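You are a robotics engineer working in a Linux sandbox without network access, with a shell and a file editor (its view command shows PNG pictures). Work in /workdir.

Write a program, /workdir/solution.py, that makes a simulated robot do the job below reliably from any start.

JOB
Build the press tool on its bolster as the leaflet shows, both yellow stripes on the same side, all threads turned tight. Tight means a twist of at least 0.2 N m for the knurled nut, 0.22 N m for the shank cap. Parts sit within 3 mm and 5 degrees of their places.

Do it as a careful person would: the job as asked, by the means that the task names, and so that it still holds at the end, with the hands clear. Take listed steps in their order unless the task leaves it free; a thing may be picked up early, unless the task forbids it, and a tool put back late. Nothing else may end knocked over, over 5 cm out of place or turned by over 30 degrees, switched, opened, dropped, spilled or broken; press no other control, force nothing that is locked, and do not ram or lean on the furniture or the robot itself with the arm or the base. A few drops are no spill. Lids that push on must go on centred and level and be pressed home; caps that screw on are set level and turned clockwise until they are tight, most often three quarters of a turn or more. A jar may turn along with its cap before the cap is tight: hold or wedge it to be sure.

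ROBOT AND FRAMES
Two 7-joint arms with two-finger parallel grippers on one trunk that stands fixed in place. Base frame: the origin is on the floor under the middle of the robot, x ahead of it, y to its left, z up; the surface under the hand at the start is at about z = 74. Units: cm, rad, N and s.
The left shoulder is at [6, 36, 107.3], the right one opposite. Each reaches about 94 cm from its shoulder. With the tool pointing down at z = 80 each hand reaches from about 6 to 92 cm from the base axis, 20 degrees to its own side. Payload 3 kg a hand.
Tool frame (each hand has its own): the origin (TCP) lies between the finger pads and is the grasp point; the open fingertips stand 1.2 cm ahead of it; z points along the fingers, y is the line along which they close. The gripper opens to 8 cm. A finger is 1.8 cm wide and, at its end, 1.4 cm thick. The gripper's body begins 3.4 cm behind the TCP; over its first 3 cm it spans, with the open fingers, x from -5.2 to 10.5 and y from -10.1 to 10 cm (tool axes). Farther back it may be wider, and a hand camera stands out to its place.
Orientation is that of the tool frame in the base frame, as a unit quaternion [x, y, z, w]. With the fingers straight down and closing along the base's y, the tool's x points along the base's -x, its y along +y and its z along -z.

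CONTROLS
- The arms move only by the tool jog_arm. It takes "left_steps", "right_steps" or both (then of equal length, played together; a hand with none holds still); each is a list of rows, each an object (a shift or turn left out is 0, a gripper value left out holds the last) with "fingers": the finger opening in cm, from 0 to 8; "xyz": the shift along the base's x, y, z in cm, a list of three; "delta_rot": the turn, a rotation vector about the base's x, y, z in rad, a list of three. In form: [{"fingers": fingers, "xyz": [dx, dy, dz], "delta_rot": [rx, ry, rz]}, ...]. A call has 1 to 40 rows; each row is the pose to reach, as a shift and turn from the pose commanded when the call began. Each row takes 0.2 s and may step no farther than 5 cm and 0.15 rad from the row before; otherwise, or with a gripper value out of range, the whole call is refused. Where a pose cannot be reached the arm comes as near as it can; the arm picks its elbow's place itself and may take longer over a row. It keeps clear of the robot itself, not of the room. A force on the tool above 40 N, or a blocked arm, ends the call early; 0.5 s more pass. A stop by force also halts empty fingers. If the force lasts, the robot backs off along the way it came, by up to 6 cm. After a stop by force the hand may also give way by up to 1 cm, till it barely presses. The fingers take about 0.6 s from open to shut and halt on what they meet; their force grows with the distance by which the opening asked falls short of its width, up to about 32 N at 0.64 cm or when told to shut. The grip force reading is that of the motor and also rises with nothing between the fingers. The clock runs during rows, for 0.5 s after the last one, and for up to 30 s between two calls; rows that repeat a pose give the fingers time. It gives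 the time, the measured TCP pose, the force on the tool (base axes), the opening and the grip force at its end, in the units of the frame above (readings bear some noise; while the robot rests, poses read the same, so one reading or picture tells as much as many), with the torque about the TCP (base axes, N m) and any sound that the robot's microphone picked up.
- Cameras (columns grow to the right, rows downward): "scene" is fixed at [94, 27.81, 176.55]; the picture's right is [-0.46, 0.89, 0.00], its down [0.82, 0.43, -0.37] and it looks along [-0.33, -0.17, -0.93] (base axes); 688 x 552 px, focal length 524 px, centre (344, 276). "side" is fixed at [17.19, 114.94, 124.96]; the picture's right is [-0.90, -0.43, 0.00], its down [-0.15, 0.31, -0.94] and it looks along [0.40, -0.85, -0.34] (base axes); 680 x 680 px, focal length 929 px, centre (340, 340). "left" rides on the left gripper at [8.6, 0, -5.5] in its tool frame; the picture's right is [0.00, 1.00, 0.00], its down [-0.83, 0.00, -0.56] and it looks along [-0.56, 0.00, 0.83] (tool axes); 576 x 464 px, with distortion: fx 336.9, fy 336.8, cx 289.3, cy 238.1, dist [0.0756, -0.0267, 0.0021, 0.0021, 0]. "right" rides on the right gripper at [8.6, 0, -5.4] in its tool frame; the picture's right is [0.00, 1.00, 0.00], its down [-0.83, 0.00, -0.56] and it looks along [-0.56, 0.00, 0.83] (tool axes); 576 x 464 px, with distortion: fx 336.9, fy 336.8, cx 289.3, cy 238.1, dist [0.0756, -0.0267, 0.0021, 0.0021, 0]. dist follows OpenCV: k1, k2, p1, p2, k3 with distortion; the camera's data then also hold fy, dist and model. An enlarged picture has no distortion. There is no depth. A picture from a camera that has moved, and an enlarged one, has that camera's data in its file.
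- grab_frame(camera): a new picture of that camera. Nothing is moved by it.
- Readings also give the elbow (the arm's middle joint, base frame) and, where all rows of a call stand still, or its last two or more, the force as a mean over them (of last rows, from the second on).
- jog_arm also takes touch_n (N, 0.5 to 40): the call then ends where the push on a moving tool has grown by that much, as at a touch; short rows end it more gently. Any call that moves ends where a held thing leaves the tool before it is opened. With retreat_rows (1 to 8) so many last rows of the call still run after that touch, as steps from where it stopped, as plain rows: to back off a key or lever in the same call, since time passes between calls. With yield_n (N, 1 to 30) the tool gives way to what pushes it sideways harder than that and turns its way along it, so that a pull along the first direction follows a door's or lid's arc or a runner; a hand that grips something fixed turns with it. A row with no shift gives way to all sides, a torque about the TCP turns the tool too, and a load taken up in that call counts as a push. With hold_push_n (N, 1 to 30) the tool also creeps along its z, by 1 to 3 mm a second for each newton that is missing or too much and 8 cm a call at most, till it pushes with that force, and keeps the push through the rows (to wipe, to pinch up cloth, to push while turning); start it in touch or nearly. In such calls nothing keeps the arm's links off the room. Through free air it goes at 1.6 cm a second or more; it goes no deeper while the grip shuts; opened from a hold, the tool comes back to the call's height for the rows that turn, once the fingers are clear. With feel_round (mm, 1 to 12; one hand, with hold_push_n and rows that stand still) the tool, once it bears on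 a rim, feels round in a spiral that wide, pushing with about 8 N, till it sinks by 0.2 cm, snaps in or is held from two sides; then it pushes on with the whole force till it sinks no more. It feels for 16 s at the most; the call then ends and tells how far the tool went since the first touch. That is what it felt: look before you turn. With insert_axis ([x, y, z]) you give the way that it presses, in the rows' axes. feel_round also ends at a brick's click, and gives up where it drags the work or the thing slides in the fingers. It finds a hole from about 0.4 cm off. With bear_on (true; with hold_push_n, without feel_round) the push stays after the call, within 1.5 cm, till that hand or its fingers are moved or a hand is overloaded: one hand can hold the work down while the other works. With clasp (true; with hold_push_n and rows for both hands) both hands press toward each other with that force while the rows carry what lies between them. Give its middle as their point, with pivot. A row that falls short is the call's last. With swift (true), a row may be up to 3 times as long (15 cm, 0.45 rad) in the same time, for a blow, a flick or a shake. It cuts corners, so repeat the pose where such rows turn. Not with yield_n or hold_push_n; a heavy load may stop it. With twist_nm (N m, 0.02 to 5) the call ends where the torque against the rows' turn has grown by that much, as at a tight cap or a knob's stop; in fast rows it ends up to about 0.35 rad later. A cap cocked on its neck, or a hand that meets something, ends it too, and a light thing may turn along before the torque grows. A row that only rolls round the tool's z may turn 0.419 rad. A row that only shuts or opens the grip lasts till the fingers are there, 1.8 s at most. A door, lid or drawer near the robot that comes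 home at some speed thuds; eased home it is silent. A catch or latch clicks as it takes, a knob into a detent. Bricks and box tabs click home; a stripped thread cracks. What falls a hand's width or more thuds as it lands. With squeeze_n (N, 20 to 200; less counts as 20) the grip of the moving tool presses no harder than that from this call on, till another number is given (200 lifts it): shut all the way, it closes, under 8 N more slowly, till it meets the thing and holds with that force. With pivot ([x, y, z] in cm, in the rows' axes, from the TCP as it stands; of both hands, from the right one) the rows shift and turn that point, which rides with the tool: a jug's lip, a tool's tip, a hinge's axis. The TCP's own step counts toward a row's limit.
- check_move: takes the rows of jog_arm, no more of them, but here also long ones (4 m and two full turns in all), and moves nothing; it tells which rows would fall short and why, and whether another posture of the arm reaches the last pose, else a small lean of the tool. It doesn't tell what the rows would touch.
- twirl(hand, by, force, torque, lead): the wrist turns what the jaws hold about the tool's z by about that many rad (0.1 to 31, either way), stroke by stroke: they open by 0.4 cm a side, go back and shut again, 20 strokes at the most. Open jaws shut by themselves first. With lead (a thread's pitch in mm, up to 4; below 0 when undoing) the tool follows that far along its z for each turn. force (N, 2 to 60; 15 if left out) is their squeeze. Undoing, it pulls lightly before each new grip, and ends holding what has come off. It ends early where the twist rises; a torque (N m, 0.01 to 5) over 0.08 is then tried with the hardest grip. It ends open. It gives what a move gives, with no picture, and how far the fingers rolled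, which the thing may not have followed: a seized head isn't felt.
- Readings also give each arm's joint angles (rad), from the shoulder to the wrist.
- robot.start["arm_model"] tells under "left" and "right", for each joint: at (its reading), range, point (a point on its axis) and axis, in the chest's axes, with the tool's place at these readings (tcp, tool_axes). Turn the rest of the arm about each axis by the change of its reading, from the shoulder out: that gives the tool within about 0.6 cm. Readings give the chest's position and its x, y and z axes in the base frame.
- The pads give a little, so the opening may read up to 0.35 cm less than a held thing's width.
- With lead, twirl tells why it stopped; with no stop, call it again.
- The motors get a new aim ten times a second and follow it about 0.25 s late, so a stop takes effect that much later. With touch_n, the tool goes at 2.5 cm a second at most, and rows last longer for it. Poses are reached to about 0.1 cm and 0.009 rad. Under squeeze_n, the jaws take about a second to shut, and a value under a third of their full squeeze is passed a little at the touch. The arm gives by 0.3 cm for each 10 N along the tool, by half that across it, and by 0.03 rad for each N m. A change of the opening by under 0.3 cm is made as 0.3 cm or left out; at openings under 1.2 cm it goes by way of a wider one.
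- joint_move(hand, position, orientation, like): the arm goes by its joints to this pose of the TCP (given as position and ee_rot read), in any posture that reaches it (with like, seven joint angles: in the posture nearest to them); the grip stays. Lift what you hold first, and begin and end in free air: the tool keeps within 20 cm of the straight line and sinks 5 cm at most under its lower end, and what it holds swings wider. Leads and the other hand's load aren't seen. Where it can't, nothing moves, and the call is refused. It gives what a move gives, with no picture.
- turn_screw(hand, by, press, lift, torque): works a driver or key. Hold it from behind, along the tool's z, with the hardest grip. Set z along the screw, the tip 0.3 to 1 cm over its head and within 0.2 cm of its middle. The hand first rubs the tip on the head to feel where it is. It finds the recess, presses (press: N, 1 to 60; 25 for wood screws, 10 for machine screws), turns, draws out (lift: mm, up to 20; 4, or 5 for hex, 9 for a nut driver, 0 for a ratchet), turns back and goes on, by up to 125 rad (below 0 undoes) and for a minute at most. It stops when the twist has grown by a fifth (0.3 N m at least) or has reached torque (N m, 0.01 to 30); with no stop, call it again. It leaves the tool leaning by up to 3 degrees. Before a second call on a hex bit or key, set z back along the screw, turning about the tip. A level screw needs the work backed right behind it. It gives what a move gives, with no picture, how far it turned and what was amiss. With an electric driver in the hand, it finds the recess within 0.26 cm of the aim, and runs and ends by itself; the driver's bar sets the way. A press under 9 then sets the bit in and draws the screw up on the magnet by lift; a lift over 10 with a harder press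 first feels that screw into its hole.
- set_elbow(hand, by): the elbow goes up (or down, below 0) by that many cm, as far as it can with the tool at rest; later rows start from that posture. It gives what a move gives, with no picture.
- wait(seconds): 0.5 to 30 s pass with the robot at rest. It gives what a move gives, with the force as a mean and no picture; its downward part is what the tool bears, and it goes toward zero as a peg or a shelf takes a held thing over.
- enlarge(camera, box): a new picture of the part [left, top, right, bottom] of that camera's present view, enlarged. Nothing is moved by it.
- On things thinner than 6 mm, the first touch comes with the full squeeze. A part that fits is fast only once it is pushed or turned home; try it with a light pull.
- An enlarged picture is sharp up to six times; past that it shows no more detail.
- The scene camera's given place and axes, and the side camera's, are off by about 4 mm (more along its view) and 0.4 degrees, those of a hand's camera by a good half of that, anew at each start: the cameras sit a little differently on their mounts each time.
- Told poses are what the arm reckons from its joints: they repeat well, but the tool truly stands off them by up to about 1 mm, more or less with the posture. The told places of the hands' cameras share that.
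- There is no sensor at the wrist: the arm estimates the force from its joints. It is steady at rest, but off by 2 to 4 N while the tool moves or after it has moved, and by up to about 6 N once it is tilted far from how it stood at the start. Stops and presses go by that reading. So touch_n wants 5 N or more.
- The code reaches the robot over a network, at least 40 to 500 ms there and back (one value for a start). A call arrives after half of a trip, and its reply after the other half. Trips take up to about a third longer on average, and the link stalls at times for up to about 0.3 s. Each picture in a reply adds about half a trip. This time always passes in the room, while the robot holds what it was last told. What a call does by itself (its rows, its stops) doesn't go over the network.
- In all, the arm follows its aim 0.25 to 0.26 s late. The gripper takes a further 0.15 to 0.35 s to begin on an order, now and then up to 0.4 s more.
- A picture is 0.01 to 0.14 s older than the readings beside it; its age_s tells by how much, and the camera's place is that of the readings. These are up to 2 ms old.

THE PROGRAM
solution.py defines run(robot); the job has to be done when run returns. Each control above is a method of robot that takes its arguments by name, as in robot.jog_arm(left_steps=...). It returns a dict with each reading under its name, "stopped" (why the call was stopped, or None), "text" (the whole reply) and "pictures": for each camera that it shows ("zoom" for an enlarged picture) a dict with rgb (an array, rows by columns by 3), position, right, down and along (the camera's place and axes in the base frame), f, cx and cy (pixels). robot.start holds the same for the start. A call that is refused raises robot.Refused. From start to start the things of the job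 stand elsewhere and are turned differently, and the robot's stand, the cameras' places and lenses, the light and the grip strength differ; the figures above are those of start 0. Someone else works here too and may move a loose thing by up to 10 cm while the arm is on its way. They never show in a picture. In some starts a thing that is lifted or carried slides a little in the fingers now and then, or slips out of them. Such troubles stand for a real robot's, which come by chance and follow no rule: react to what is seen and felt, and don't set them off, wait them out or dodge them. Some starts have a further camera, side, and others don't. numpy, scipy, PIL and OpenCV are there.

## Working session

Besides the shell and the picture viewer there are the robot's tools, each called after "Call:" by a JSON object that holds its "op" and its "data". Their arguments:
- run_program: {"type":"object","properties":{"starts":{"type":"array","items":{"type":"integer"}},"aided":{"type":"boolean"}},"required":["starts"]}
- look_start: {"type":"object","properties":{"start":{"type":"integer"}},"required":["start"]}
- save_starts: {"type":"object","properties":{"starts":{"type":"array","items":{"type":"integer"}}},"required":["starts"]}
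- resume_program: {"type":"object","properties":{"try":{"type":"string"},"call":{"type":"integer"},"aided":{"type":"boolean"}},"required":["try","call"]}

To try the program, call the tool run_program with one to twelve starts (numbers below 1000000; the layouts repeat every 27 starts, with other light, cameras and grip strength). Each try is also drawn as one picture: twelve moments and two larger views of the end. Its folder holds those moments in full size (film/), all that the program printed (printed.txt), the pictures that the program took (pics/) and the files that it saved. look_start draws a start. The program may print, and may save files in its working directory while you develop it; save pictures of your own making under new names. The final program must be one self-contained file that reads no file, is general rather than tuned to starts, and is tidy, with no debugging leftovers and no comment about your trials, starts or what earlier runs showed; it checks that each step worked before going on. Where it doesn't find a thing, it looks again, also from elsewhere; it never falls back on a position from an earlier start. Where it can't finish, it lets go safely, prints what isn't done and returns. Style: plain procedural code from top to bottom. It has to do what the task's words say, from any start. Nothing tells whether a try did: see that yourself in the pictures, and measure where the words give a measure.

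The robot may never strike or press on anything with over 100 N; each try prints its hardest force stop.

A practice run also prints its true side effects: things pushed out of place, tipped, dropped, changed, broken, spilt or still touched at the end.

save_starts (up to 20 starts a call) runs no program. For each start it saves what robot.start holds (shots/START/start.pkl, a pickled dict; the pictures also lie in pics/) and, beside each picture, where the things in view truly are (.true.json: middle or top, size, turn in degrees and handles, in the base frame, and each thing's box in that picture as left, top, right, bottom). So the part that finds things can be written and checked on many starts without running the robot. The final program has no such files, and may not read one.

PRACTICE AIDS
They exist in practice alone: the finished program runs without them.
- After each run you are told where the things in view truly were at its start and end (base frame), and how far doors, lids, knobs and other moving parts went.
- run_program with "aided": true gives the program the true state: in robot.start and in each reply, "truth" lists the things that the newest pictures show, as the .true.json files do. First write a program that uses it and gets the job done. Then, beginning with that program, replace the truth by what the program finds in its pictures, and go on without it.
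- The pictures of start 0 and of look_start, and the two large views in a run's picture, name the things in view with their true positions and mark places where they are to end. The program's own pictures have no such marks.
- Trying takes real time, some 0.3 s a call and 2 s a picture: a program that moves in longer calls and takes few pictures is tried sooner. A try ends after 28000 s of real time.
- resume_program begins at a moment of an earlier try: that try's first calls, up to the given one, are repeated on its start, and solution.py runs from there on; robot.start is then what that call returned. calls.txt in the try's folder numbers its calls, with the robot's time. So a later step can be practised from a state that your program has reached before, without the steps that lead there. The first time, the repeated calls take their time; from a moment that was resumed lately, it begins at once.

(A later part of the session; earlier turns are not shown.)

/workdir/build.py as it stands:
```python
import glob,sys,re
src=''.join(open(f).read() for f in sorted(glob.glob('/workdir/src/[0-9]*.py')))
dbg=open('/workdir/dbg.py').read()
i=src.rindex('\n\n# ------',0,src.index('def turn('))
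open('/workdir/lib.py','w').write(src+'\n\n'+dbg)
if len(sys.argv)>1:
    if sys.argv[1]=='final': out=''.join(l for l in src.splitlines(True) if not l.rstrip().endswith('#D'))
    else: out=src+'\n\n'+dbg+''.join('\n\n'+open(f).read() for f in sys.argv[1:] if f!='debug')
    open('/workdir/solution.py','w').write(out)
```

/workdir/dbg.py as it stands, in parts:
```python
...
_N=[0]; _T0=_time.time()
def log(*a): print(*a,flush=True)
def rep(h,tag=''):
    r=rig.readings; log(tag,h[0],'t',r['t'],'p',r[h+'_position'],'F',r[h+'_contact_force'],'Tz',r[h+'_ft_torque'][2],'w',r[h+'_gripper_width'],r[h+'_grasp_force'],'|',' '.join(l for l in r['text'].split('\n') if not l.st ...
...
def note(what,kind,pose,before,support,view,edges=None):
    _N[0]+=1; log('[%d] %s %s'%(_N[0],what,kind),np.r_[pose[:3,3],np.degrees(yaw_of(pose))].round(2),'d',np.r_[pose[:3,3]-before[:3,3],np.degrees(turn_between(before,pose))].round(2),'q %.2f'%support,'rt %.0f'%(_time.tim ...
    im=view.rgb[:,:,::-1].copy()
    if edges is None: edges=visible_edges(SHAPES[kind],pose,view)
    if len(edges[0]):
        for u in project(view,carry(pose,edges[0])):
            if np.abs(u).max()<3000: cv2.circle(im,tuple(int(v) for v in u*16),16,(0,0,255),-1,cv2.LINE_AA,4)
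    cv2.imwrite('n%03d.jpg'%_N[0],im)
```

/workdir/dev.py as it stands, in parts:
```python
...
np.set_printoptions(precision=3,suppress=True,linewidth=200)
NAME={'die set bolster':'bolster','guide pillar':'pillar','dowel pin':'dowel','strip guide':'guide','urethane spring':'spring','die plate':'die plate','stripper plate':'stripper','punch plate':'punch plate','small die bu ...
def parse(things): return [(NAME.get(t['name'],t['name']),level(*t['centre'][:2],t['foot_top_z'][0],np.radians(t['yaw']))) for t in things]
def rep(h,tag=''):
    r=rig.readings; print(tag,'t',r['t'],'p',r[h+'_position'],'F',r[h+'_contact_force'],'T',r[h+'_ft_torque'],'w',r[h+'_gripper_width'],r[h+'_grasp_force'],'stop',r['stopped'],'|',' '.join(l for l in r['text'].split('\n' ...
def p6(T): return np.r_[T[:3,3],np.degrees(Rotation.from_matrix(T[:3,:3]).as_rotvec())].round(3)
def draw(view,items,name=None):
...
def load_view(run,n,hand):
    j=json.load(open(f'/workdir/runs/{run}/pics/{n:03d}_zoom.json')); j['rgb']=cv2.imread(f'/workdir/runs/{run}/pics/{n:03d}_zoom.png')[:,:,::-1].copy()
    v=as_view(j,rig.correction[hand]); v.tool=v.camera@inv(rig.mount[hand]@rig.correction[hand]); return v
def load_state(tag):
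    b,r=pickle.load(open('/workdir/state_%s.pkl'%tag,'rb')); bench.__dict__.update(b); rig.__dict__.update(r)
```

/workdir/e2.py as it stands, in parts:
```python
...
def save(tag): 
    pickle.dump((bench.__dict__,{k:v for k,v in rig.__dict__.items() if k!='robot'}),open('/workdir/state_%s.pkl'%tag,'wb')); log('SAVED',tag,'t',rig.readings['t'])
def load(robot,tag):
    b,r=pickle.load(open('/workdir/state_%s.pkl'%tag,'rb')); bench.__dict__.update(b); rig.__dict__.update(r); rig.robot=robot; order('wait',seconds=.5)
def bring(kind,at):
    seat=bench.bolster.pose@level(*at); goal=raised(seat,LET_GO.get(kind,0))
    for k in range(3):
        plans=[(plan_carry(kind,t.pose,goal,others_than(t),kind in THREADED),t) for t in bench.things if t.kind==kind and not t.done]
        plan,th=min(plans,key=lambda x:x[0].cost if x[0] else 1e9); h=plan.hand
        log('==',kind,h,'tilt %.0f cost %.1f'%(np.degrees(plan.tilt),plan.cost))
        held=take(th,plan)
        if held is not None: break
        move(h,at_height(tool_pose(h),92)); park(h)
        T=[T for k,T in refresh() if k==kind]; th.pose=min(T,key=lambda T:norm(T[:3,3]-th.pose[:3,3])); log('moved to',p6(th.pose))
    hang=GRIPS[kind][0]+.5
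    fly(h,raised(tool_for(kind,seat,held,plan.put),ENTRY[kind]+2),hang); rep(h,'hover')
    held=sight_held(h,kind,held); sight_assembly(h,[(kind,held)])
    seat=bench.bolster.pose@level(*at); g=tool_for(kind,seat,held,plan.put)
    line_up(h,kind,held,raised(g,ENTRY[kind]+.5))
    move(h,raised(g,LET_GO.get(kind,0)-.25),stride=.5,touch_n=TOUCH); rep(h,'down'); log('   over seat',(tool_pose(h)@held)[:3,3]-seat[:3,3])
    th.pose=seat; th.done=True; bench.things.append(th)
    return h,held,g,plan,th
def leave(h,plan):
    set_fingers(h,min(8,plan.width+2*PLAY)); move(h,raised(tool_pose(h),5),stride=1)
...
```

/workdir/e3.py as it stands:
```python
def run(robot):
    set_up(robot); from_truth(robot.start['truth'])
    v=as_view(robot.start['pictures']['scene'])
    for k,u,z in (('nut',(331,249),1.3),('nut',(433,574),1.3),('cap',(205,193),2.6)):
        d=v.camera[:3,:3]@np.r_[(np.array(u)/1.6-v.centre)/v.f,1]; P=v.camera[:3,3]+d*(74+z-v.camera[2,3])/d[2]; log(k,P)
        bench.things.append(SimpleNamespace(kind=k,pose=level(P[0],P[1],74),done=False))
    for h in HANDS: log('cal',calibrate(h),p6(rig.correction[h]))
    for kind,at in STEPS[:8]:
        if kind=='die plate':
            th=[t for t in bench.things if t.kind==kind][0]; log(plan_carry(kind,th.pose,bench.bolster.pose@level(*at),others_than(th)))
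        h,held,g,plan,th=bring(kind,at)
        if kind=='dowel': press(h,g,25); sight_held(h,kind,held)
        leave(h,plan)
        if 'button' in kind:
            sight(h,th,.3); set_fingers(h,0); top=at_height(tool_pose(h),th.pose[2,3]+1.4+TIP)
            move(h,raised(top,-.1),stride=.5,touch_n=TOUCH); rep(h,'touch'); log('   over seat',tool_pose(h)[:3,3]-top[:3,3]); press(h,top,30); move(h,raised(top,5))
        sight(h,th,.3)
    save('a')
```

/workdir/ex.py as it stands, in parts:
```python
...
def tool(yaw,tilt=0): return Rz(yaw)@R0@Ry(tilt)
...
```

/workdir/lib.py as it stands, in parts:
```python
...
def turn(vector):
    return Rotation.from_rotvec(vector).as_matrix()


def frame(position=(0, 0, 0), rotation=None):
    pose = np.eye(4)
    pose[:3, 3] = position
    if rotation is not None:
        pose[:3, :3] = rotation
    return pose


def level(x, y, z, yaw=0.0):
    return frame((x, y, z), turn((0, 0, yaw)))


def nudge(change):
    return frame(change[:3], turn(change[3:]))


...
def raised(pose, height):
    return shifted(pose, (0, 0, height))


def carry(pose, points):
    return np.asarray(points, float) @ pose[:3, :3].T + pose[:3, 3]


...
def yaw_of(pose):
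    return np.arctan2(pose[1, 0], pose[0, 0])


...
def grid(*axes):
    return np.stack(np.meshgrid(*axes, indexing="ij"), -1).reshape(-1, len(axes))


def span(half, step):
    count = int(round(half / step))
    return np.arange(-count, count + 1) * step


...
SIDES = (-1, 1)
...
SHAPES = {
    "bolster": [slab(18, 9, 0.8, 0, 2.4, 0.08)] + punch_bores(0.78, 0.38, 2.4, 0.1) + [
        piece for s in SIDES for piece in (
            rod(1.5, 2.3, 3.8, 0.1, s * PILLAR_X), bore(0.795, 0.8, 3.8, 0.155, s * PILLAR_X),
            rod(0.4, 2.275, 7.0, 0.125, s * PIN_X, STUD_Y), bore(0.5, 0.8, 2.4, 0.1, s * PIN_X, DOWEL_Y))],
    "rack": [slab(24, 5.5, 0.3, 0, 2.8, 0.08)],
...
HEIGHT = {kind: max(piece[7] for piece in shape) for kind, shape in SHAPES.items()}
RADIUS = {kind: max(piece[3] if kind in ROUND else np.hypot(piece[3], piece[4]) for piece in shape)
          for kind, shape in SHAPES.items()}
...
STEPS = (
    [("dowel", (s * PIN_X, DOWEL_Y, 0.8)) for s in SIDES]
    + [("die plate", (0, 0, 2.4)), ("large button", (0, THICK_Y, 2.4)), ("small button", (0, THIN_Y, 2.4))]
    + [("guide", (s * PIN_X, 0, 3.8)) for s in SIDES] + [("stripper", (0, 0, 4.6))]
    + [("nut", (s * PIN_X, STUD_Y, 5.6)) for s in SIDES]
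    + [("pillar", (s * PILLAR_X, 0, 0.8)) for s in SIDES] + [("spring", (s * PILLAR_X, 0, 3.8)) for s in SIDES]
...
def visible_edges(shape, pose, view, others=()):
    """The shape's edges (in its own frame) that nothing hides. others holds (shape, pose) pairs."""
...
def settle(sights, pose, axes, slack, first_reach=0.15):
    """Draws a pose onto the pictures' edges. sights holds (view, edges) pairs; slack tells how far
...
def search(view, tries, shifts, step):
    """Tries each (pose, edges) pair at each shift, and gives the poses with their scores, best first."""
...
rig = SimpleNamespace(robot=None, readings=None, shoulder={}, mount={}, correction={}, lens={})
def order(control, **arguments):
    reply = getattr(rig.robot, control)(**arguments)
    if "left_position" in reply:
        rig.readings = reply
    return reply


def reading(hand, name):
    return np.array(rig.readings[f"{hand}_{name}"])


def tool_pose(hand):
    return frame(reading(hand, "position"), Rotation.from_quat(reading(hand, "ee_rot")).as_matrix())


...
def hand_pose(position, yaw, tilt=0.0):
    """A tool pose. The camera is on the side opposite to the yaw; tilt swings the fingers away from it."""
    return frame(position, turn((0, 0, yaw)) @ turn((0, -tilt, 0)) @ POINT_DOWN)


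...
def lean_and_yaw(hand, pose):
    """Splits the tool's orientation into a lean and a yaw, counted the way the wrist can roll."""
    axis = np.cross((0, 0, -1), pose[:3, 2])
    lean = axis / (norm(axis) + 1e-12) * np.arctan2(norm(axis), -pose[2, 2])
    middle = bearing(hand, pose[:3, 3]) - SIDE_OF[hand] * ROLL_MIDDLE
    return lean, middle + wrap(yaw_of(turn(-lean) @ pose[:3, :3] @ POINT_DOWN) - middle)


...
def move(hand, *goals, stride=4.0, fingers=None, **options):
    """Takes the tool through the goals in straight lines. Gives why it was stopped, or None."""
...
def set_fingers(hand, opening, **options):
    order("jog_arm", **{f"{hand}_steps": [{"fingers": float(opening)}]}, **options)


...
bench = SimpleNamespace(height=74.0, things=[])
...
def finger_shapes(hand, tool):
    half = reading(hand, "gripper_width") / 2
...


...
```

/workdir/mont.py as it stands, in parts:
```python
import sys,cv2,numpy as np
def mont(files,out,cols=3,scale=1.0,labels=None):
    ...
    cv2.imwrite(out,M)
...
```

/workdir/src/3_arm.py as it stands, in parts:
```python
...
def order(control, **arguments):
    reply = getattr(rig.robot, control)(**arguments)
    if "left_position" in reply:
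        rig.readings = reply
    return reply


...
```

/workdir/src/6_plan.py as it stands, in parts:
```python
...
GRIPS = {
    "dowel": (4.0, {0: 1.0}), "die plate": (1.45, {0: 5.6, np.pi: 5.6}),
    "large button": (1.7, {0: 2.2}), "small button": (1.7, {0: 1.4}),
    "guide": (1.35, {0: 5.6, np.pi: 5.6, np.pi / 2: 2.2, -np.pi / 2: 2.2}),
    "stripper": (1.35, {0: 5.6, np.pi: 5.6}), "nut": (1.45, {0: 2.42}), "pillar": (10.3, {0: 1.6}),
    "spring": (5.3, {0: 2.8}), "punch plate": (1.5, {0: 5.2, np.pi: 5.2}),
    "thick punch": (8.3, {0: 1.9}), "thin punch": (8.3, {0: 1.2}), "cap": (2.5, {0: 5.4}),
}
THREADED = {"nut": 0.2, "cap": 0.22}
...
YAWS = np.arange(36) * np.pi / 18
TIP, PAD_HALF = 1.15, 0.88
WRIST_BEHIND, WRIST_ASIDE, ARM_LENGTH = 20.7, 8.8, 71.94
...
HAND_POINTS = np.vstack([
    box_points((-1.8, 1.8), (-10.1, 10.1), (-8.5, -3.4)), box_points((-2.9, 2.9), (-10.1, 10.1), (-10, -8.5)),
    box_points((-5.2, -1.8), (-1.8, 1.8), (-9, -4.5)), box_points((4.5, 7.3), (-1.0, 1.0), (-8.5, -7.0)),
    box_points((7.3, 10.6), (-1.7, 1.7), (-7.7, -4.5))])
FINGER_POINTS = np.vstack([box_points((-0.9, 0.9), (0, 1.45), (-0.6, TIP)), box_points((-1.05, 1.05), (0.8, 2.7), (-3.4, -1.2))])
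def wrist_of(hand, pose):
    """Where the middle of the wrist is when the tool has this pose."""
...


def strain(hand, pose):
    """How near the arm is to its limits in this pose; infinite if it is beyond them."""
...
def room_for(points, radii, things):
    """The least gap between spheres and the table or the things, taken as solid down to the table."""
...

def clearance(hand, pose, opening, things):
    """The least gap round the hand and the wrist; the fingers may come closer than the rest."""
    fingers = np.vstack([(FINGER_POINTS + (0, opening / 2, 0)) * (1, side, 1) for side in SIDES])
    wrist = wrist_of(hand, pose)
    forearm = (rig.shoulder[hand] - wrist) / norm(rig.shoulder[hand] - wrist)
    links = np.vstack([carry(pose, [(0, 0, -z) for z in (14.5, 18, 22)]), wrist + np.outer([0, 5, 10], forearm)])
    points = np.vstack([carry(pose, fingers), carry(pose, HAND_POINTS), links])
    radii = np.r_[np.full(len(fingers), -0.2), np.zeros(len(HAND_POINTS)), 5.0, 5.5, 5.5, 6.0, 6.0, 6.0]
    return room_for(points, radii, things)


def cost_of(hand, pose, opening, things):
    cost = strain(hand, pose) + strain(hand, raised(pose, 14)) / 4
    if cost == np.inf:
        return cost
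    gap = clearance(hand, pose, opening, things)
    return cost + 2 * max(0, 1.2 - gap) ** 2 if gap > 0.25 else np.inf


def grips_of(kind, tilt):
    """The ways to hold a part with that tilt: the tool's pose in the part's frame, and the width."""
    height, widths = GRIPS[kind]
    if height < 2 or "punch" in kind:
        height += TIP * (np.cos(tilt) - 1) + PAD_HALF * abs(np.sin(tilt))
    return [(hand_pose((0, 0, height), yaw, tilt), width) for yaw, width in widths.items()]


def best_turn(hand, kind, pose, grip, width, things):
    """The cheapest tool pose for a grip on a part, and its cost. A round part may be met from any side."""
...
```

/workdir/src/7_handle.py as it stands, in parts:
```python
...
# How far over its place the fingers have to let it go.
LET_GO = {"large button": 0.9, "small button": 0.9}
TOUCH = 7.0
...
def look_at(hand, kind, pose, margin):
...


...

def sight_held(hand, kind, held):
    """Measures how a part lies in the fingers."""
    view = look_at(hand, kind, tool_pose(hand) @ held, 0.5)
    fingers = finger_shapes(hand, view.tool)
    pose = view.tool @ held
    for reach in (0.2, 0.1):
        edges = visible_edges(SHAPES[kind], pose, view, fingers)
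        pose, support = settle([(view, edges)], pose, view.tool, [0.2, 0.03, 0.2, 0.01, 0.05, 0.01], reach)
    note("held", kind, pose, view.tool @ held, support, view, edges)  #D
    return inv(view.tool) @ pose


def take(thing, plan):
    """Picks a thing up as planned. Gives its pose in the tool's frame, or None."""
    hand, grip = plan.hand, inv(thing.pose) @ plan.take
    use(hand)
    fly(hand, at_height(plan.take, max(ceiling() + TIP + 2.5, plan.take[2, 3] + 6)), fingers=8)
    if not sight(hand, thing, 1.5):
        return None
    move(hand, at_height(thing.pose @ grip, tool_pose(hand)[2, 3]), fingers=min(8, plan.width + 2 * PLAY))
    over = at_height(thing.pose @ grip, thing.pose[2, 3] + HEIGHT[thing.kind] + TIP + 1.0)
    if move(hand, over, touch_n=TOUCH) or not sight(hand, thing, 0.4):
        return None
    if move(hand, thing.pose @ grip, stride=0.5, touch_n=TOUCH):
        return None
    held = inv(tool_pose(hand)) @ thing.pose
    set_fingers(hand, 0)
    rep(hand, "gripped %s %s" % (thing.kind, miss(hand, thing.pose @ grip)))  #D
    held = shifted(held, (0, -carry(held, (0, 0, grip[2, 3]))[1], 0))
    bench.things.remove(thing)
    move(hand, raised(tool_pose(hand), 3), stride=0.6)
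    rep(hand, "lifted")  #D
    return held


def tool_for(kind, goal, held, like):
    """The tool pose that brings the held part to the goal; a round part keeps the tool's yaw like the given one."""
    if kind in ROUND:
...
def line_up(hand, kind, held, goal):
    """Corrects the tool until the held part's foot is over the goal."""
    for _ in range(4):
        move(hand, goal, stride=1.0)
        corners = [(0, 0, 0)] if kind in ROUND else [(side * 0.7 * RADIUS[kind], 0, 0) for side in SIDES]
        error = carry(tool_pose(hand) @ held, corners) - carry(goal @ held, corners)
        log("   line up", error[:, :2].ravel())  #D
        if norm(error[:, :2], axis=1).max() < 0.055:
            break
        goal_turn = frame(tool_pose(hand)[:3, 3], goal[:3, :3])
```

View /workdir/v/a.png

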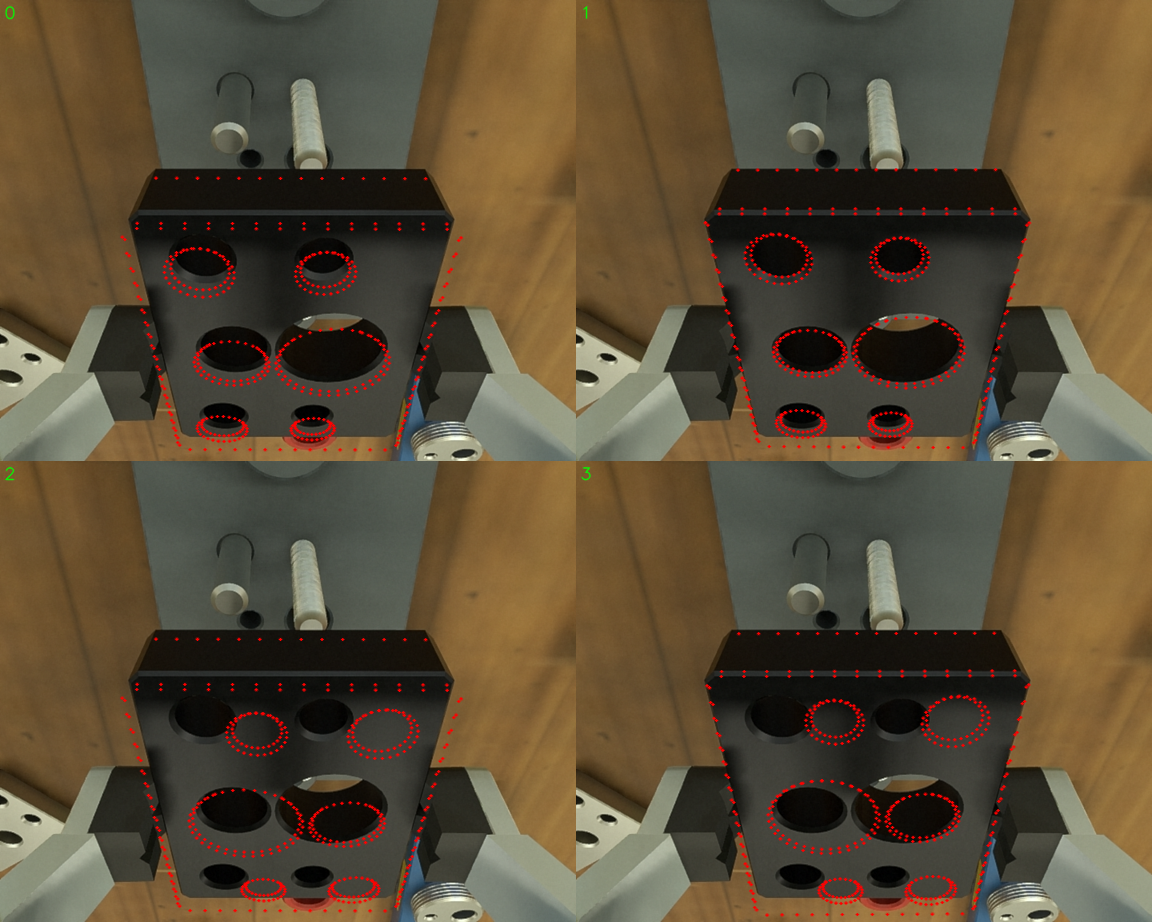

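```bash
cd /workdir && cat > t_held.py <<'E'
from dev import *
from mont import mont
import time
load_state('a'); ims=[]
def fit_held(v,kind,held,fing,reach_x,reach_a):
    shape=SHAPES[kind]; e=visible_edges(shape,v.tool@held,v,fing)
    step=.05; lever=max(RADIUS[kind],norm(held[:3,3]))
    tries=[(v.tool@nudge([0,0,0,0,a,0])@held,e) for a in span(reach_a,1.5*step/lever)]
    R=search(v,tries,grid(span(reach_x,step),[0],span(reach_x,step))@v.tool[:3,:3].T,step)
    P=R[0][1]
    for reach in (.1,.06):
        e=visible_edges(shape,P,v,fing); P,q=settle([(v,e)],P,v.tool,[.2,.03,.2,.01,.05,.01],reach)
    return P,q,R[0][0]
files=sorted(int(f[:3]) for f in os.listdir('runs/013_start5/pics') if f.endswith('zoom.png'))[8:]
for n,kind,hand,h,yaw,w in ((3,'dowel','left',3.94,0,.92),(9,'dowel','left',4.01,0,.92),(15,'die plate','left',1.56,0,5.58),(20,'large button','left',1.76,0,2.11),(26,'small button','left',1.71,0,1.32),(32,'guide','right',1.39,0,2.15),(42,'stripper','right',1.43,np.pi,5.58)):
    v=load_view('013_start5',files[n-1],hand); rig.readings={hand+'_gripper_width':w}; fing=finger_shapes(hand,v.tool); best=None
    for yaw in ((np.pi/2,-np.pi/2) if kind=='guide' else (yaw,)):
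        held=inv(hand_pose((0,0,h),yaw)); t=time.time()
        P,q,s=fit_held(v,kind,held,fing,.8,.2); print(kind,p6(inv(v.tool)@P@inv(held)),'q %.2f %.2f'%(q,s),'%.1fs'%(time.time()-t))
        if best is None or q>best[0]: best=q,P
    ims.append(draw(v,[(SHAPES[kind],best[1])]))
mont(ims,'v/a.png',3,.9)
E
python3 t_held.py
```

```text
dowel [-0.04   0.011  0.104  0.141  0.762  0.003] q 0.78 0.72 0.1s
dowel [-0.225  0.007  0.147  0.454  1.946 -0.022] q 0.60 0.52 0.1s
die plate [-0.018  0.005  0.346  0.137 -0.397 -0.038] q 0.84 0.77 0.3s
large button [ 0.056 -0.001 -0.063  0.157  0.437 -0.001] q 0.62 0.85 0.1s
small button [ 0.081 -0.001 -0.107 -0.018  0.445  0.   ] q 0.54 0.85 0.1s
guide [-0.072  0.004 -0.03   0.336 -0.103  0.154] q 0.91 0.76 0.2s
guide [ 0.715 -0.004  0.027 -0.173  2.981  0.415] q 0.46 0.57 0.1s
stripper [-0.024 -0.     0.462  0.019 -0.314 -0.044] q 0.90 0.79 0.3s
```

View /workdir/v/a.png

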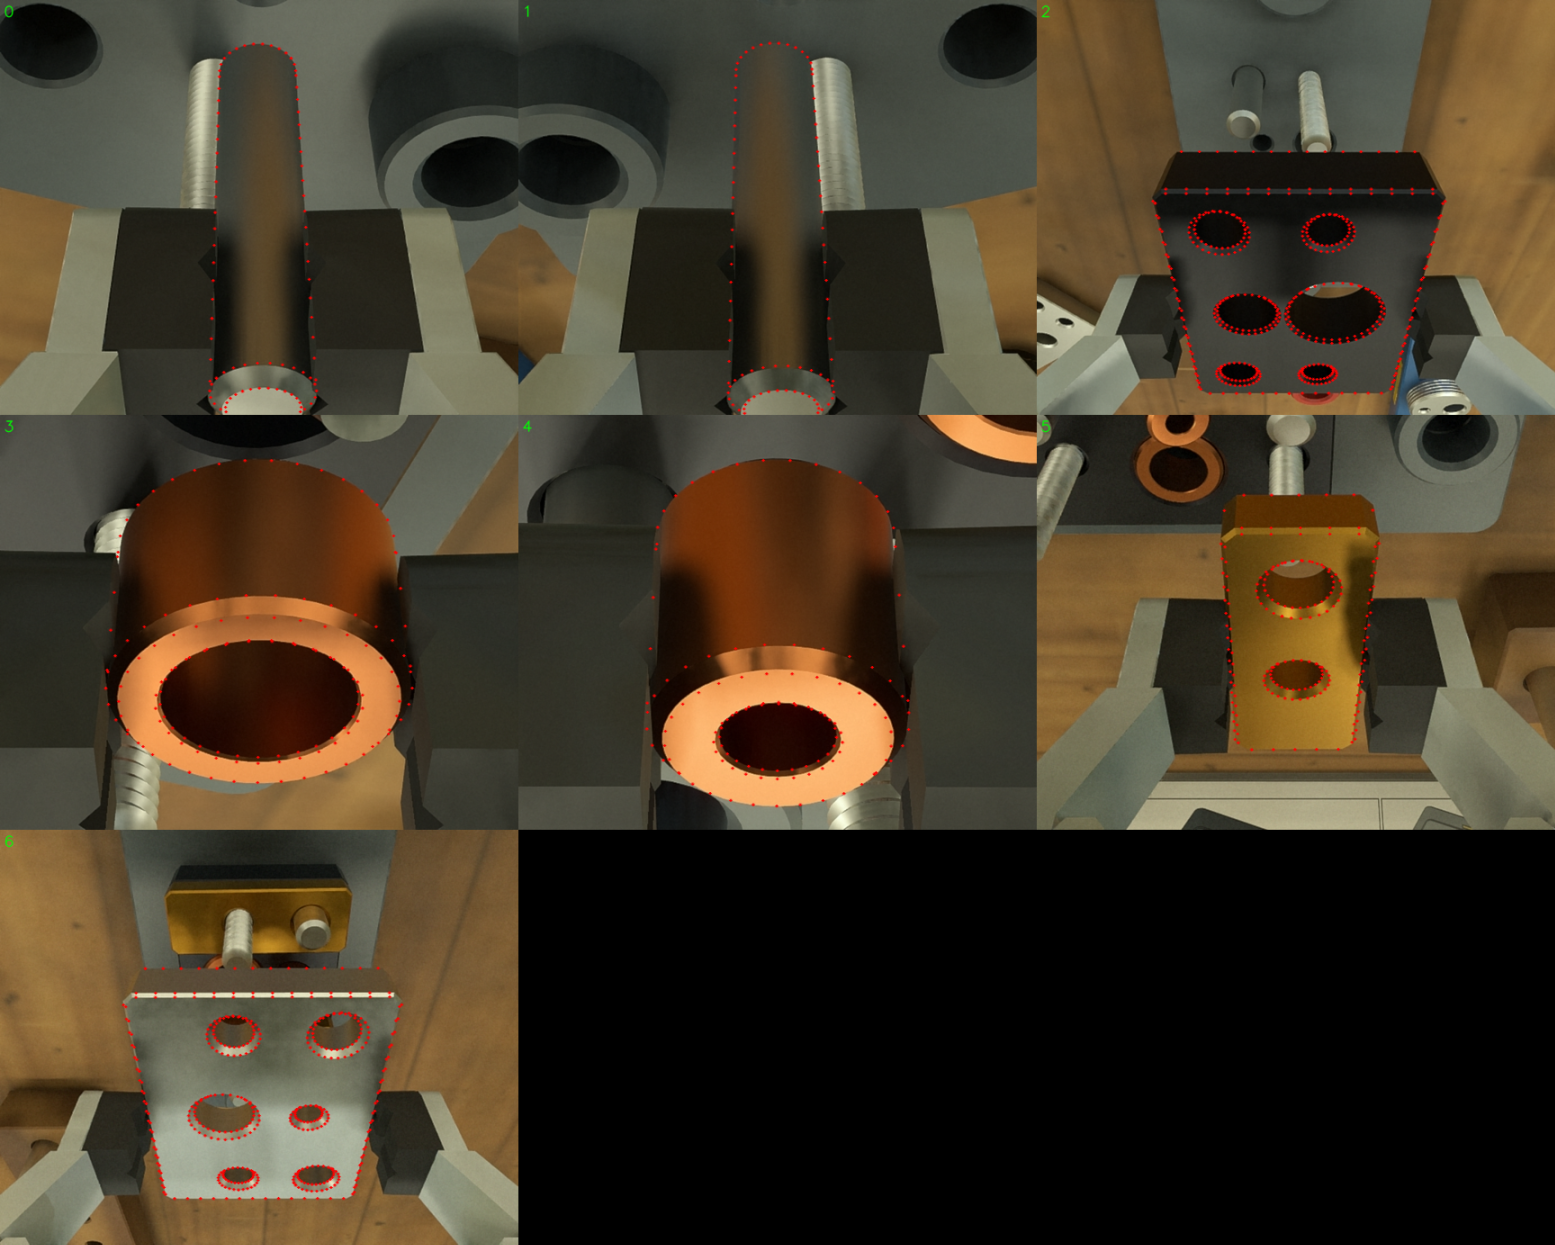

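```bash
cd /workdir
python3 - <<'E'
s=open('src/7_handle.py').read()
old=s[s.index('def sight_held'):s.index('def take(')]
new='''def sight_held(hand, kind, held):
    """Measures how a part lies in the fingers, where it may have slid or turned. Gives None if it isn't seen."""
    view = look_at(hand, kind, tool_pose(hand) @ held, 0.9)
    shape, fingers, step = SHAPES[kind], finger_shapes(hand, view.tool), 0.05
    edges = visible_edges(shape, view.tool @ held, view, fingers)
    lever = max(RADIUS[kind], norm(held[:3, 3]))
    tries = [(view.tool @ frame(rotation=turn((0, pitch, 0))) @ held, edges) for pitch in span(0.25, 1.5 * step / lever)]
    upright = (view.tool @ held)[:3, :3] @ turn((0, 0, -yaw_of(held)))
    fits = []
    for sideways in (0.0, 0.8):
        shifts = grid(span(sideways, step), [0], span(1.2, step))
        axes = frame(view.tool[:3, 3], np.c_[np.cross(view.tool[:3, 1], upright[:, 2]), view.tool[:3, 1], upright[:, 2]])
        pose = search(view, tries, shifts @ axes[:3, :3].T, step)[0][1]
        for reach in (0.1, 0.06):
            edges = visible_edges(shape, pose, view, fingers)
            pose, support = settle([(view, edges)], pose, axes, [sideways + 1e-4, 0.03, 0.2, 0.01, 0.05, 0.01], reach)
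        note("held", kind, pose, view.tool @ held, support, view, edges)  #D
        fits.append((support - 0.15 * sideways, pose))
    support, pose = max(fits, key=lambda fit: fit[0])
    return inv(view.tool) @ pose if support > 0.3 else None


def push_down(hand, z, force, idle):
    """Presses the tool down to the height z with at most that force, giving way to what pushes it sideways.
    idle is the force that it reads in free air. Gives how far it stays short."""
    for _ in range(60):
        felt, short = reading(hand, "contact_force") - idle, tool_pose(hand)[2, 3] - z
        log("   push", tool_pose(hand)[:3, 3], felt, "short %.2f" % short)  #D
        if short < 0.02 or felt[2] > force:
            break
        step = np.r_[0.008 * felt[:2], -0.18]
        if order("jog_arm", **{f"{hand}_steps": [{"xyz": step.tolist()}]})["stopped"]:
            break
    return short


'''
s=s.replace(old,new).replace("        goal_turn = frame(tool_pose(hand)[:3, 3], goal[:3, :3])\n","")
s=s.replace('LET_GO = {"large button": 0.9, "small button": 0.9}','LET_GO = {"large button": 0.75, "small button": 0.75}')
open('src/7_handle.py','w').write(s)
s=open('src/6_plan.py').read()
s=s.replace('"die plate": (1.45','"die plate": (1.27').replace('"guide": (1.35','"guide": (1.25').replace('"stripper": (1.35','"stripper": (1.25').replace('"nut": (1.45','"nut": (1.35').replace('"punch plate": (1.5','"punch plate": (1.3').replace('button": (1.7,','button": (1.8,')
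s=s.replace("np.full(len(fingers), -0.2)","np.full(len(fingers), -0.25)")
open('src/6_plan.py','w').write(s)
s=open('dbg.py').read()
s=s.replace("    cv2.imwrite('n%03d.jpg'%_N[0],im)","""    cv2.imwrite('n%03d.jpg'%_N[0],im)
    import pickle; d={k:v for k,v in view.__dict__.items() if k not in ('rgb','tones')}; d['jpg']=cv2.imencode('.jpg',view.rgb,[1,97,cv2.IMWRITE_JPEG_SAMPLING_FACTOR,cv2.IMWRITE_JPEG_SAMPLING_FACTOR_444])[1]
    pickle.dump(dict(what=what,kind=kind,pose=pose,before=before,q=support,view=d,things=[(t.kind,t.pose,t.done) for t in bench.things],readings={k:v for k,v in rig.readings.items() if k not in('pictures','truth')}),open('n%03d.pkl'%_N[0],'wb'))""")
open('dbg.py','w').write(s)
s=open('e2.py').read()
s=s.replace("""    move(h,raised(g,LET_GO.get(kind,0)-.25),stride=.5,touch_n=TOUCH); rep(h,'down'); log('   over seat',(tool_pose(h)@held)[:3,3]-seat[:3,3])
""","""    idle=reading(h,'contact_force')
    s=move(h,raised(g,LET_GO.get(kind,0)),stride=.5,touch_n=TOUCH); rep(h,'down'); log('   over seat',(tool_pose(h)@held)[:3,3]-seat[:3,3])
    if s: push_down(h,g[2,3]+LET_GO.get(kind,0),22 if kind not in THREADED else 6,idle)
""")
s+='''
def press_home(h,th,width):
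    set_fingers(h,0); top=hand_pose(carry(th.pose,(0,0,HEIGHT[th.kind]+TIP)),lean_and_yaw(h,tool_pose(h))[1])
    line_up(h,'dowel',np.eye(4),raised(top,1.3)); idle=reading(h,'contact_force')
    move(h,raised(top,-.1),stride=.5,touch_n=TOUCH); rep(h,'touch'); push_down(h,top[2,3]-.2,29,idle); move(h,raised(top,5))
'''
open('e2.py','w').write(s)
s=open('e3.py').read()
s=s[:s.index('    for kind,at in STEPS')]+'''    for kind,at in STEPS[:8]:
        h,held,g,plan,th=bring(kind,at)
        leave(h,plan)
        if 'button' in kind or kind=='dowel': press_home(h,th,plan.width)
    save('a')
    h,held,g,plan,th=bring(*STEPS[8]); pickle.dump((h,held,g,plan),open('/workdir/nut.pkl','wb')); save('b')
'''
open('e3.py','w').write(s)
E
python3 build.py e2.py e3.py
```

```text
(no output)
```

Call:
{"op": "run_program", "data": {"starts": [5], "aided": true}}

```text
start 5: the program crashed; ended at 162 s after 129 calls; force stops 0; side effects: none; picture: runs/014_start5/film.png
truly, at the start (base frame, cm): die set bolster middle [68.8, 6.5, 77.5], turned -89.0 degrees; guide pillar middle [79.1, 38.8, 80.5], turned -88.0 degrees; dowel pin middle [79.5, 30.0, 77.1], turned -88.0 degrees; strip guide middle [58.3, 20.9, 74.4], turned 89.0 degrees; urethane spring middle [57.2, -29.8, 76.5], turned 68.0 degrees; guide pillar middle [79.3, 34.3, 80.5], turned -88.0 degrees; dowel pin middle [79.6, 26.4, 77.1], turned -88.0 degrees; strip guide middle [67.1, 50.6, 74.4], turned 121.0 degrees; urethane spring middle [70.6, -8.2, 76.5], turned -172.0 degrees; die plate middle [54.0, 34.1, 74.7], turned 107.0 degrees; stripper plate middle [52.6, -9.2, 74.5], turned -141.0 degrees; punch plate middle [80.0, -15.0, 75.4], turned -85.0 degrees; small die button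 middle [72.0, 35.7, 74.7], turned -137.0 degrees; thin punch middle [79.8, 22.8, 78.7], turned -88.0 degrees; large die button middle [72.1, 43.5, 74.7], turned 94.0 degrees; thick punch middle [79.9, 18.8, 78.7], turned -88.0 degrees
truly, at the end (base frame, cm): die set bolster middle [68.8, 6.5, 77.5], turned -89.0 degrees; guide pillar middle [79.1, 38.8, 80.5], turned -88.0 degrees; dowel pin middle [67.1, 9.2, 77.1], turned -16.0 degrees; strip guide middle [58.3, 20.9, 74.4], turned 89.0 degrees; urethane spring middle [57.2, -29.8, 76.5], turned 68.0 degrees; guide pillar middle [79.3, 34.3, 80.5], turned -88.0 degrees; dowel pin middle [67.3, 3.8, 77.1], turned -49.0 degrees; strip guide middle [67.1, 50.6, 74.4], turned 121.0 degrees; urethane spring middle [70.6, -8.2, 76.5], turned -172.0 degrees; die plate middle [68.8, 6.5, 77.1], turned -89.0 degrees; stripper plate middle [52.6, -9.2, 74.5], turned -141.0 degrees; punch plate middle [80.0, -15.0, 75.4], turned -85.0 degrees; small die button middle [72.0, 35.7, 74.7], turned -137.0 degrees; thin punch middle [79.8, 22.8, 78.7], turned -88.0 degrees; large die button middle [72.1, 43.5, 74.7], turned 94.0 degrees; thick punch middle [79.9, 18.8, 78.7], turned -88.0 degrees
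short 0.37
   push [67.33  3.72 79.09] [-1.9 -0.4 14. ] short 0.23
   push [67.33  3.71 78.91] [-0.3  0.6 13.5] short 0.05
   push [67.34  3.72 78.78] [-1.3  1.  14.4] short -0.08
   line up [-0.037 -0.042]
   line up [0.053 0.038]
   line up [-0.027 -0.012]
touch l t 117.1 p [67.29, 3.8, 80.64] F [-1.6, 0.3, 4.2] Tz 0.28 w 0.0 23.7 | 
   push [67.29  3.8  80.64] [-2.1 -0.6  2.4] short 0.24
   push [67.29  3.8  80.63] [-3.7 -0.2  6. ] short 0.23
   push [67.3   3.78 80.63] [-1.5 -0.4  8.4] short 0.23
   push [67.3   3.78 80.63] [-3.7  1.4 12.7] short 0.23
   push [67.3   3.78 80.63] [-4.3  1.2 14. ] short 0.23
   push [67.3   3.78 80.63] [-5.9  2.4 17.9] short 0.23
   push [67.3   3.78 80.63] [-5.6  1.9 20.8] short 0.23
   push [67.3   3.78 80.63] [-7.1  2.6 24.4] short 0.23
   push [67.29  3.78 80.63] [-4.   1.8 25.2] short 0.23
   push [67.29  3.78 80.62] [-5.7  2.7 29.3] short 0.22
== die plate left tilt 0 cost 6.8
[11] sight die plate [ 54.03  34.03  74.02 107.17] d [ 0.03 -0.07  0.02  0.09  0.02  0.17] q 0.87 rt 116
[12] sight die plate [ 54.    34.05  74.01 107.18] d [-0.02  0.02  0.01 -0.06 -0.01  0.02] q 0.81 rt 120
gripped die plate 0.07751354684959286 l t 142.9 p [53.93, 34.07, 75.26] F [-0.1, 1.9, 1.8] Tz 0.17 w 5.61 32.0 | 
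lifted l t 144.6 p [53.98, 34.1, 78.24] F [0.0, 0.2, -5.0] Tz -0.11 w 5.61 32.0 | 
hover l t 154.3 p [68.84, 6.43, 84.34] F [0.0, 1.2, -1.5] Tz 0.08 w 5.61 32.2 | 
[13] held die plate [ 68.87   6.5   83.11 -88.6 ] d [0.   0.   0.02 0.01 0.13 0.05] q 0.81 rt 145
[14] held die plate [ 68.87   6.46  83.08 -88.61] d [ 0.   -0.04 -0.   -0.17  0.11  0.04] q 0.83 rt 145
[15] assembly bolster [ 68.83   6.48  74.04 -88.56] d [ 0.02 -0.04 -0.02 -0.06 -0.06  0.03] q 0.79 rt 147
   line up [-0.008  0.038 -0.008  0.038]
down l t 159.4 p [68.82, 6.45, 77.71] F [-2.6, 2.3, -0.5] Tz 0.16 w 5.61 32.4 | 
   over seat [-0.006  0.037  0.045]
Traceback (most recent call last):
  File "solution.py", line 896, in run
    h,held,g,plan,th=bring(kind,at)
                     ~~~~~^^^^^^^^^
  File "solution.py", line 861, in bring
    plan,th=min(plans,key=lambda x:x[0].cost if x[0] else 1e9); h=plan.hand
                                                                  ^^^^^^^^^
AttributeError: 'NoneType' object has no attribute 'hand'
```

```bash
cd /workdir && cut -c1-150 runs/014_start5/printed.txt | grep -v -e '^lifted' -e '^hover' -e 'sight' | head -190
```

```text
nut [ 63.948 -23.981  75.3  ]
nut [83.413  5.076 75.3  ]
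cap [ 67.422 -37.522  76.6  ]
cal 0.9282102171917616 [-0.14  0.11  0.15  0.07  0.11 -0.14]
cal 0.905817956110589 [-0.21 -0.07 -0.32  0.12 -0.02  0.07]
== dowel left tilt 0 cost 0.7
gripped dowel 0.06523141872081885 l t 29.3 p [79.58, 29.97, 78.82] F [-0.7, 0.0, 0.9] Tz 0.09 w 0.92 32.1 | 
[3] held dowel [ 67.18   9.16  78.45 -18.52] d [-0.01 -0.    0.04 -0.05  0.12  0.  ] q 0.78 rt 27
[4] held dowel [ 67.18   9.16  78.46 -18.52] d [-0.01 -0.    0.04  0.04  0.06  0.  ] q 0.78 rt 27
[5] assembly bolster [ 68.8    6.51  74.01 -88.57] d [ 0.    0.01  0.01 -0.04  0.    0.43] q 0.86 rt 28
   line up [-0.013  0.02 ]
down l t 40.5 p [67.25, 9.2, 79.94] F [1.7, -0.3, -3.7] Tz 0.12 w 0.92 32.0 | stopped in row 4 (left hand): TOUCH
   over seat [ 0.047 -0.02   1.139]
   push [67.25  9.2  79.94] [ 0.1 -0.4 -5.9] short 1.14
   push [67.25  9.2  79.94] [-1.9  0.8 -2.3] short 1.14
   push [67.23  9.2  79.94] [0.8 0.4 1.2] short 1.14
   push [67.24  9.21 79.93] [-2.1  0.2  5. ] short 1.13
   push [67.22  9.2  79.87] [-0.7  0.5  6.1] short 1.07
   push [67.22  9.2  79.87] [-1.7  1.4  9.4] short 1.07
   push [67.23  9.19 79.85] [-3.   1.8 12.9] short 1.05
   push [67.25  9.18 79.7 ] [-3.2  3.1 13.9] short 0.90
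   push [67.26  9.19 79.56] [-2.7  1.5 13.6] short 0.76
   push [67.27  9.19 79.48] [-3.4  1.8 16.6] short 0.68
   push [67.29  9.24 79.37] [-3.4  1.7 18.2] short 0.57
   push [67.29  9.23 79.35] [-3.2  2.9 20. ] short 0.55
   push [67.27  9.23 79.08] [-2.3  2.  19.3] short 0.28
   push [67.27  9.23 79.04] [-2.6  1.3 20.9] short 0.24
   push [67.26  9.24 79.02] [-3.7  2.3 23.8] short 0.22
   line up [-0.024 -0.042]
touch l t 60.2 p [67.16, 9.18, 80.86] F [0.0, 0.8, 2.4] Tz 0.12 w 0.0 24.2 | stopped in row 3 (left hand): TOUCH
   push [67.16  9.18 80.86] [-0.1  0.1 -0.9] short 0.50
   push [67.17  9.18 80.85] [-1.5  0.6  2.6] short 0.49
   push [67.17  9.18 80.85] [-3.5  1.4  7.2] short 0.49
   push [67.17  9.18 80.85] [-2.5  0.1  8.1] short 0.49
   push [67.16  9.17 80.85] [-2.3  1.5 11.3] short 0.49
   push [67.17  9.13 80.84] [-3.4  2.2 15.2] short 0.48
   push [67.2   9.11 80.82] [-4.9  1.3 19.3] short 0.46
   push [67.2   9.1  80.82] [-4.   2.  20.7] short 0.46
   push [67.15  9.14 80.63] [-2.2  0.5 21.1] short 0.27
   push [67.15  9.14 80.63] [-4.7  2.6 25.1] short 0.27
   push [67.15  9.14 80.63] [-4.5  1.3 27.7] short 0.27
   push [67.15  9.14 80.63] [-6.1  2.3 31.8] short 0.27
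== dowel left tilt 0 cost 0.7
gripped dowel 0.03998458886455132 l t 84.9 p [79.69, 26.37, 78.79] F [0.5, -1.1, 2.5] Tz 0.02 w 0.92 31.8 | 
[8] held dowel [ 67.32   3.83  78.39 -48.5 ] d [-0.03 -0.01 -0.02 -0.17  0.4  -0.  ] q 0.65 rt 81
[9] held dowel [ 67.26   3.84  78.44 -48.49] d [-0.08  0.    0.02 -0.32  0.02 -0.  ] q 0.68 rt 81
[10] assembly bolster [ 68.81   6.52  74.05 -88.59] d [ 0.01  0.01  0.04 -0.08  0.01 -0.02] q 0.84 rt 82
   line up [-0.115  0.006]
   line up [0.063 0.016]
   line up [0.053 0.016]
down l t 97.5 p [67.27, 3.72, 79.99] F [0.1, 0.3, -3.3] Tz 0.2 w 0.92 32.2 | stopped in row 4 (left hand): TOUCH
   over seat [-0.    -0.06   1.133]
   push [67.27  3.72 79.99] [ 0.9  0.3 -4.3] short 1.13
   push [67.27  3.72 79.99] [-0.3  0.9 -1.9] short 1.13
   push [67.31  3.72 79.97] [-2.1  0.5  2.5] short 1.11
   push [67.3   3.73 79.96] [-0.2 -0.1  3.8] short 1.10
   push [67.29  3.73 79.86] [-1.1  0.7  5.8] short 1.00
   push [67.3   3.73 79.85] [-2.2  1.5  8.8] short 0.99
   push [67.36  3.71 79.62] [-1.9  1.5 10.2] short 0.76
   push [67.34  3.71 79.53] [-2.   0.5 10.9] short 0.67
   push [67.34  3.71 79.48] [-2.4  1.  13. ] short 0.62
   push [67.33  3.7  79.23] [ 0.1  0.7 13.1] short 0.37
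   push [67.33  3.72 79.09] [-1.9 -0.4 14. ] short 0.23
   push [67.33  3.71 78.91] [-0.3  0.6 13.5] short 0.05
   push [67.34  3.72 78.78] [-1.3  1.  14.4] short -0.08
   line up [-0.037 -0.042]
   line up [0.053 0.038]
   line up [-0.027 -0.012]
touch l t 117.1 p [67.29, 3.8, 80.64] F [-1.6, 0.3, 4.2] Tz 0.28 w 0.0 23.7 | 
   push [67.29  3.8  80.64] [-2.1 -0.6  2.4] short 0.24
   push [67.29  3.8  80.63] [-3.7 -0.2  6. ] short 0.23
   push [67.3   3.78 80.63] [-1.5 -0.4  8.4] short 0.23
   push [67.3   3.78 80.63] [-3.7  1.4 12.7] short 0.23
   push [67.3   3.78 80.63] [-4.3  1.2 14. ] short 0.23
   push [67.3   3.78 80.63] [-5.9  2.4 17.9] short 0.23
   push [67.3   3.78 80.63] [-5.6  1.9 20.8] short 0.23
   push [67.3   3.78 80.63] [-7.1  2.6 24.4] short 0.23
   push [67.29  3.78 80.63] [-4.   1.8 25.2] short 0.23
   push [67.29  3.78 80.62] [-5.7  2.7 29.3] short 0.22
== die plate left tilt 0 cost 6.8
gripped die plate 0.07751354684959286 l t 142.9 p [53.93, 34.07, 75.26] F [-0.1, 1.9, 1.8] Tz 0.17 w 5.61 32.0 | 
[13] held die plate [ 68.87   6.5   83.11 -88.6 ] d [0.   0.   0.02 0.01 0.13 0.05] q 0.81 rt 145
[14] held die plate [ 68.87   6.46  83.08 -88.61] d [ 0.   -0.04 -0.   -0.17  0.11  0.04] q 0.83 rt 145
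[15] assembly bolster [ 68.83   6.48  74.04 -88.56] d [ 0.02 -0.04 -0.02 -0.06 -0.06  0.03] q 0.79 rt 147
   line up [-0.008  0.038 -0.008  0.038]
down l t 159.4 p [68.82, 6.45, 77.71] F [-2.6, 2.3, -0.5] Tz 0.16 w 5.61 32.4 | 
   over seat [-0.006  0.037  0.045]
Traceback (most recent call last):
  File "solution.py", line 896, in run
    h,held,g,plan,th=bring(kind,at)
                     ~~~~~^^^^^^^^^
  File "solution.py", line 861, in bring
    plan,th=min(plans,key=lambda x:x[0].cost if x[0] else 1e9); h=plan.hand
                                                                  ^^^^^^^^^
AttributeError: 'NoneType' object has no attribute 'hand'
```

```bash
cd /workdir && python3 - <<'E'
s=open('src/6_plan.py').read()
s=s.replace("TIP, PAD_HALF = 1.15, 0.88","TIP, PAD_HALF = 1.2, 0.88").replace('"die plate": (1.27','"die plate": (1.32').replace('"guide": (1.25','"guide": (1.3').replace('"stripper": (1.25','"stripper": (1.3').replace('"punch plate": (1.3,','"punch plate": (1.35,').replace('"nut": (1.35','"nut": (1.4').replace('punch": (8.3,','punch": (8.28,')
old=s[s.index('def clearance'):s.index('def grips_of')]
new='''def cost_of(hand, pose, opening, things):
    """How awkward and cramped the tool pose is; infinite if it is out of reach or meets something."""
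    cost = strain(hand, pose) + strain(hand, raised(pose, 14)) / 4
    if cost == np.inf:
        return cost
    fingers = carry(pose, np.vstack([(FINGER_POINTS + (0, opening / 2, 0)) * (1, side, 1) for side in SIDES]))
    if room_for(fingers + (0, 0, 0.2), np.zeros(len(fingers)), things) < 0.2:
        return np.inf
    wrist = wrist_of(hand, pose)
    forearm = (rig.shoulder[hand] - wrist) / norm(rig.shoulder[hand] - wrist)
    links = np.vstack([carry(pose, [(0, 0, -z) for z in (14.5, 18, 22)]), wrist + np.outer([0, 5, 10], forearm)])
    points = np.vstack([fingers + (0, 0, 1.2), carry(pose, HAND_POINTS), links])
    gap = room_for(points, np.r_[np.zeros(len(points) - 6), 5.0, 5.5, 5.5, 6.0, 6.0, 6.0], things)
    return cost + 3 * max(0, 1.2 - gap) ** 2 if gap > 0.2 else np.inf


'''
s=s.replace(old,new)
open('src/6_plan.py','w').write(s)
s=open('src/7_handle.py').read()
s=s.replace('LET_GO = {"large button": 0.75, "small button": 0.75}','LET_GO = {"large button": 0.85, "small button": 0.85}')
open('src/7_handle.py','w').write(s)
s=open('src/3_arm.py').read()
s=s.replace("    reply = getattr(rig.robot, control)(**arguments)\n","    reply = getattr(rig.robot, control)(**arguments)\n    _CALLS[0] += 1  #D\n")
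open('src/3_arm.py','w').write(s)
s=open('dbg.py').read()
s=s.replace("_N=[0];","_N=[0]; _CALLS=[0];")
open('dbg.py','w').write(s)
s=open('e2.py').read()
s=s.replace("log('SAVED',tag,'t',rig.readings['t'])","log('SAVED',tag,'t',rig.readings['t'],'call',_CALLS[0])")
open('e2.py','w').write(s)
E
cat > e3.py <<'E'
def run(robot):
    load(robot,'a')
    init={'large button':[(72.1,43.5,94)],'small button':[(72,35.7,0)],'guide':[(58.3,20.9,89),(67.1,50.6,121)],'stripper':[(52.6,-9.2,-141)]}
    for t in bench.things:
        if t.kind in init: x,y,a=init[t.kind].pop(); t.pose=level(x,y,74,np.radians(a)); t.done=False
    for kind,at in STEPS[3:8]:
        h,held,g,plan,th=bring(kind,at)
        leave(h,plan)
        if 'button' in kind or kind=='dowel': press_home(h,th,plan.width)
    save('a2')
    h,held,g,plan,th=bring(*STEPS[8]); pickle.dump((h,held,g,plan),open('/workdir/nut.pkl','wb')); save('b')
E
python3 build.py e2.py e3.py
```

```text
(no output)
```

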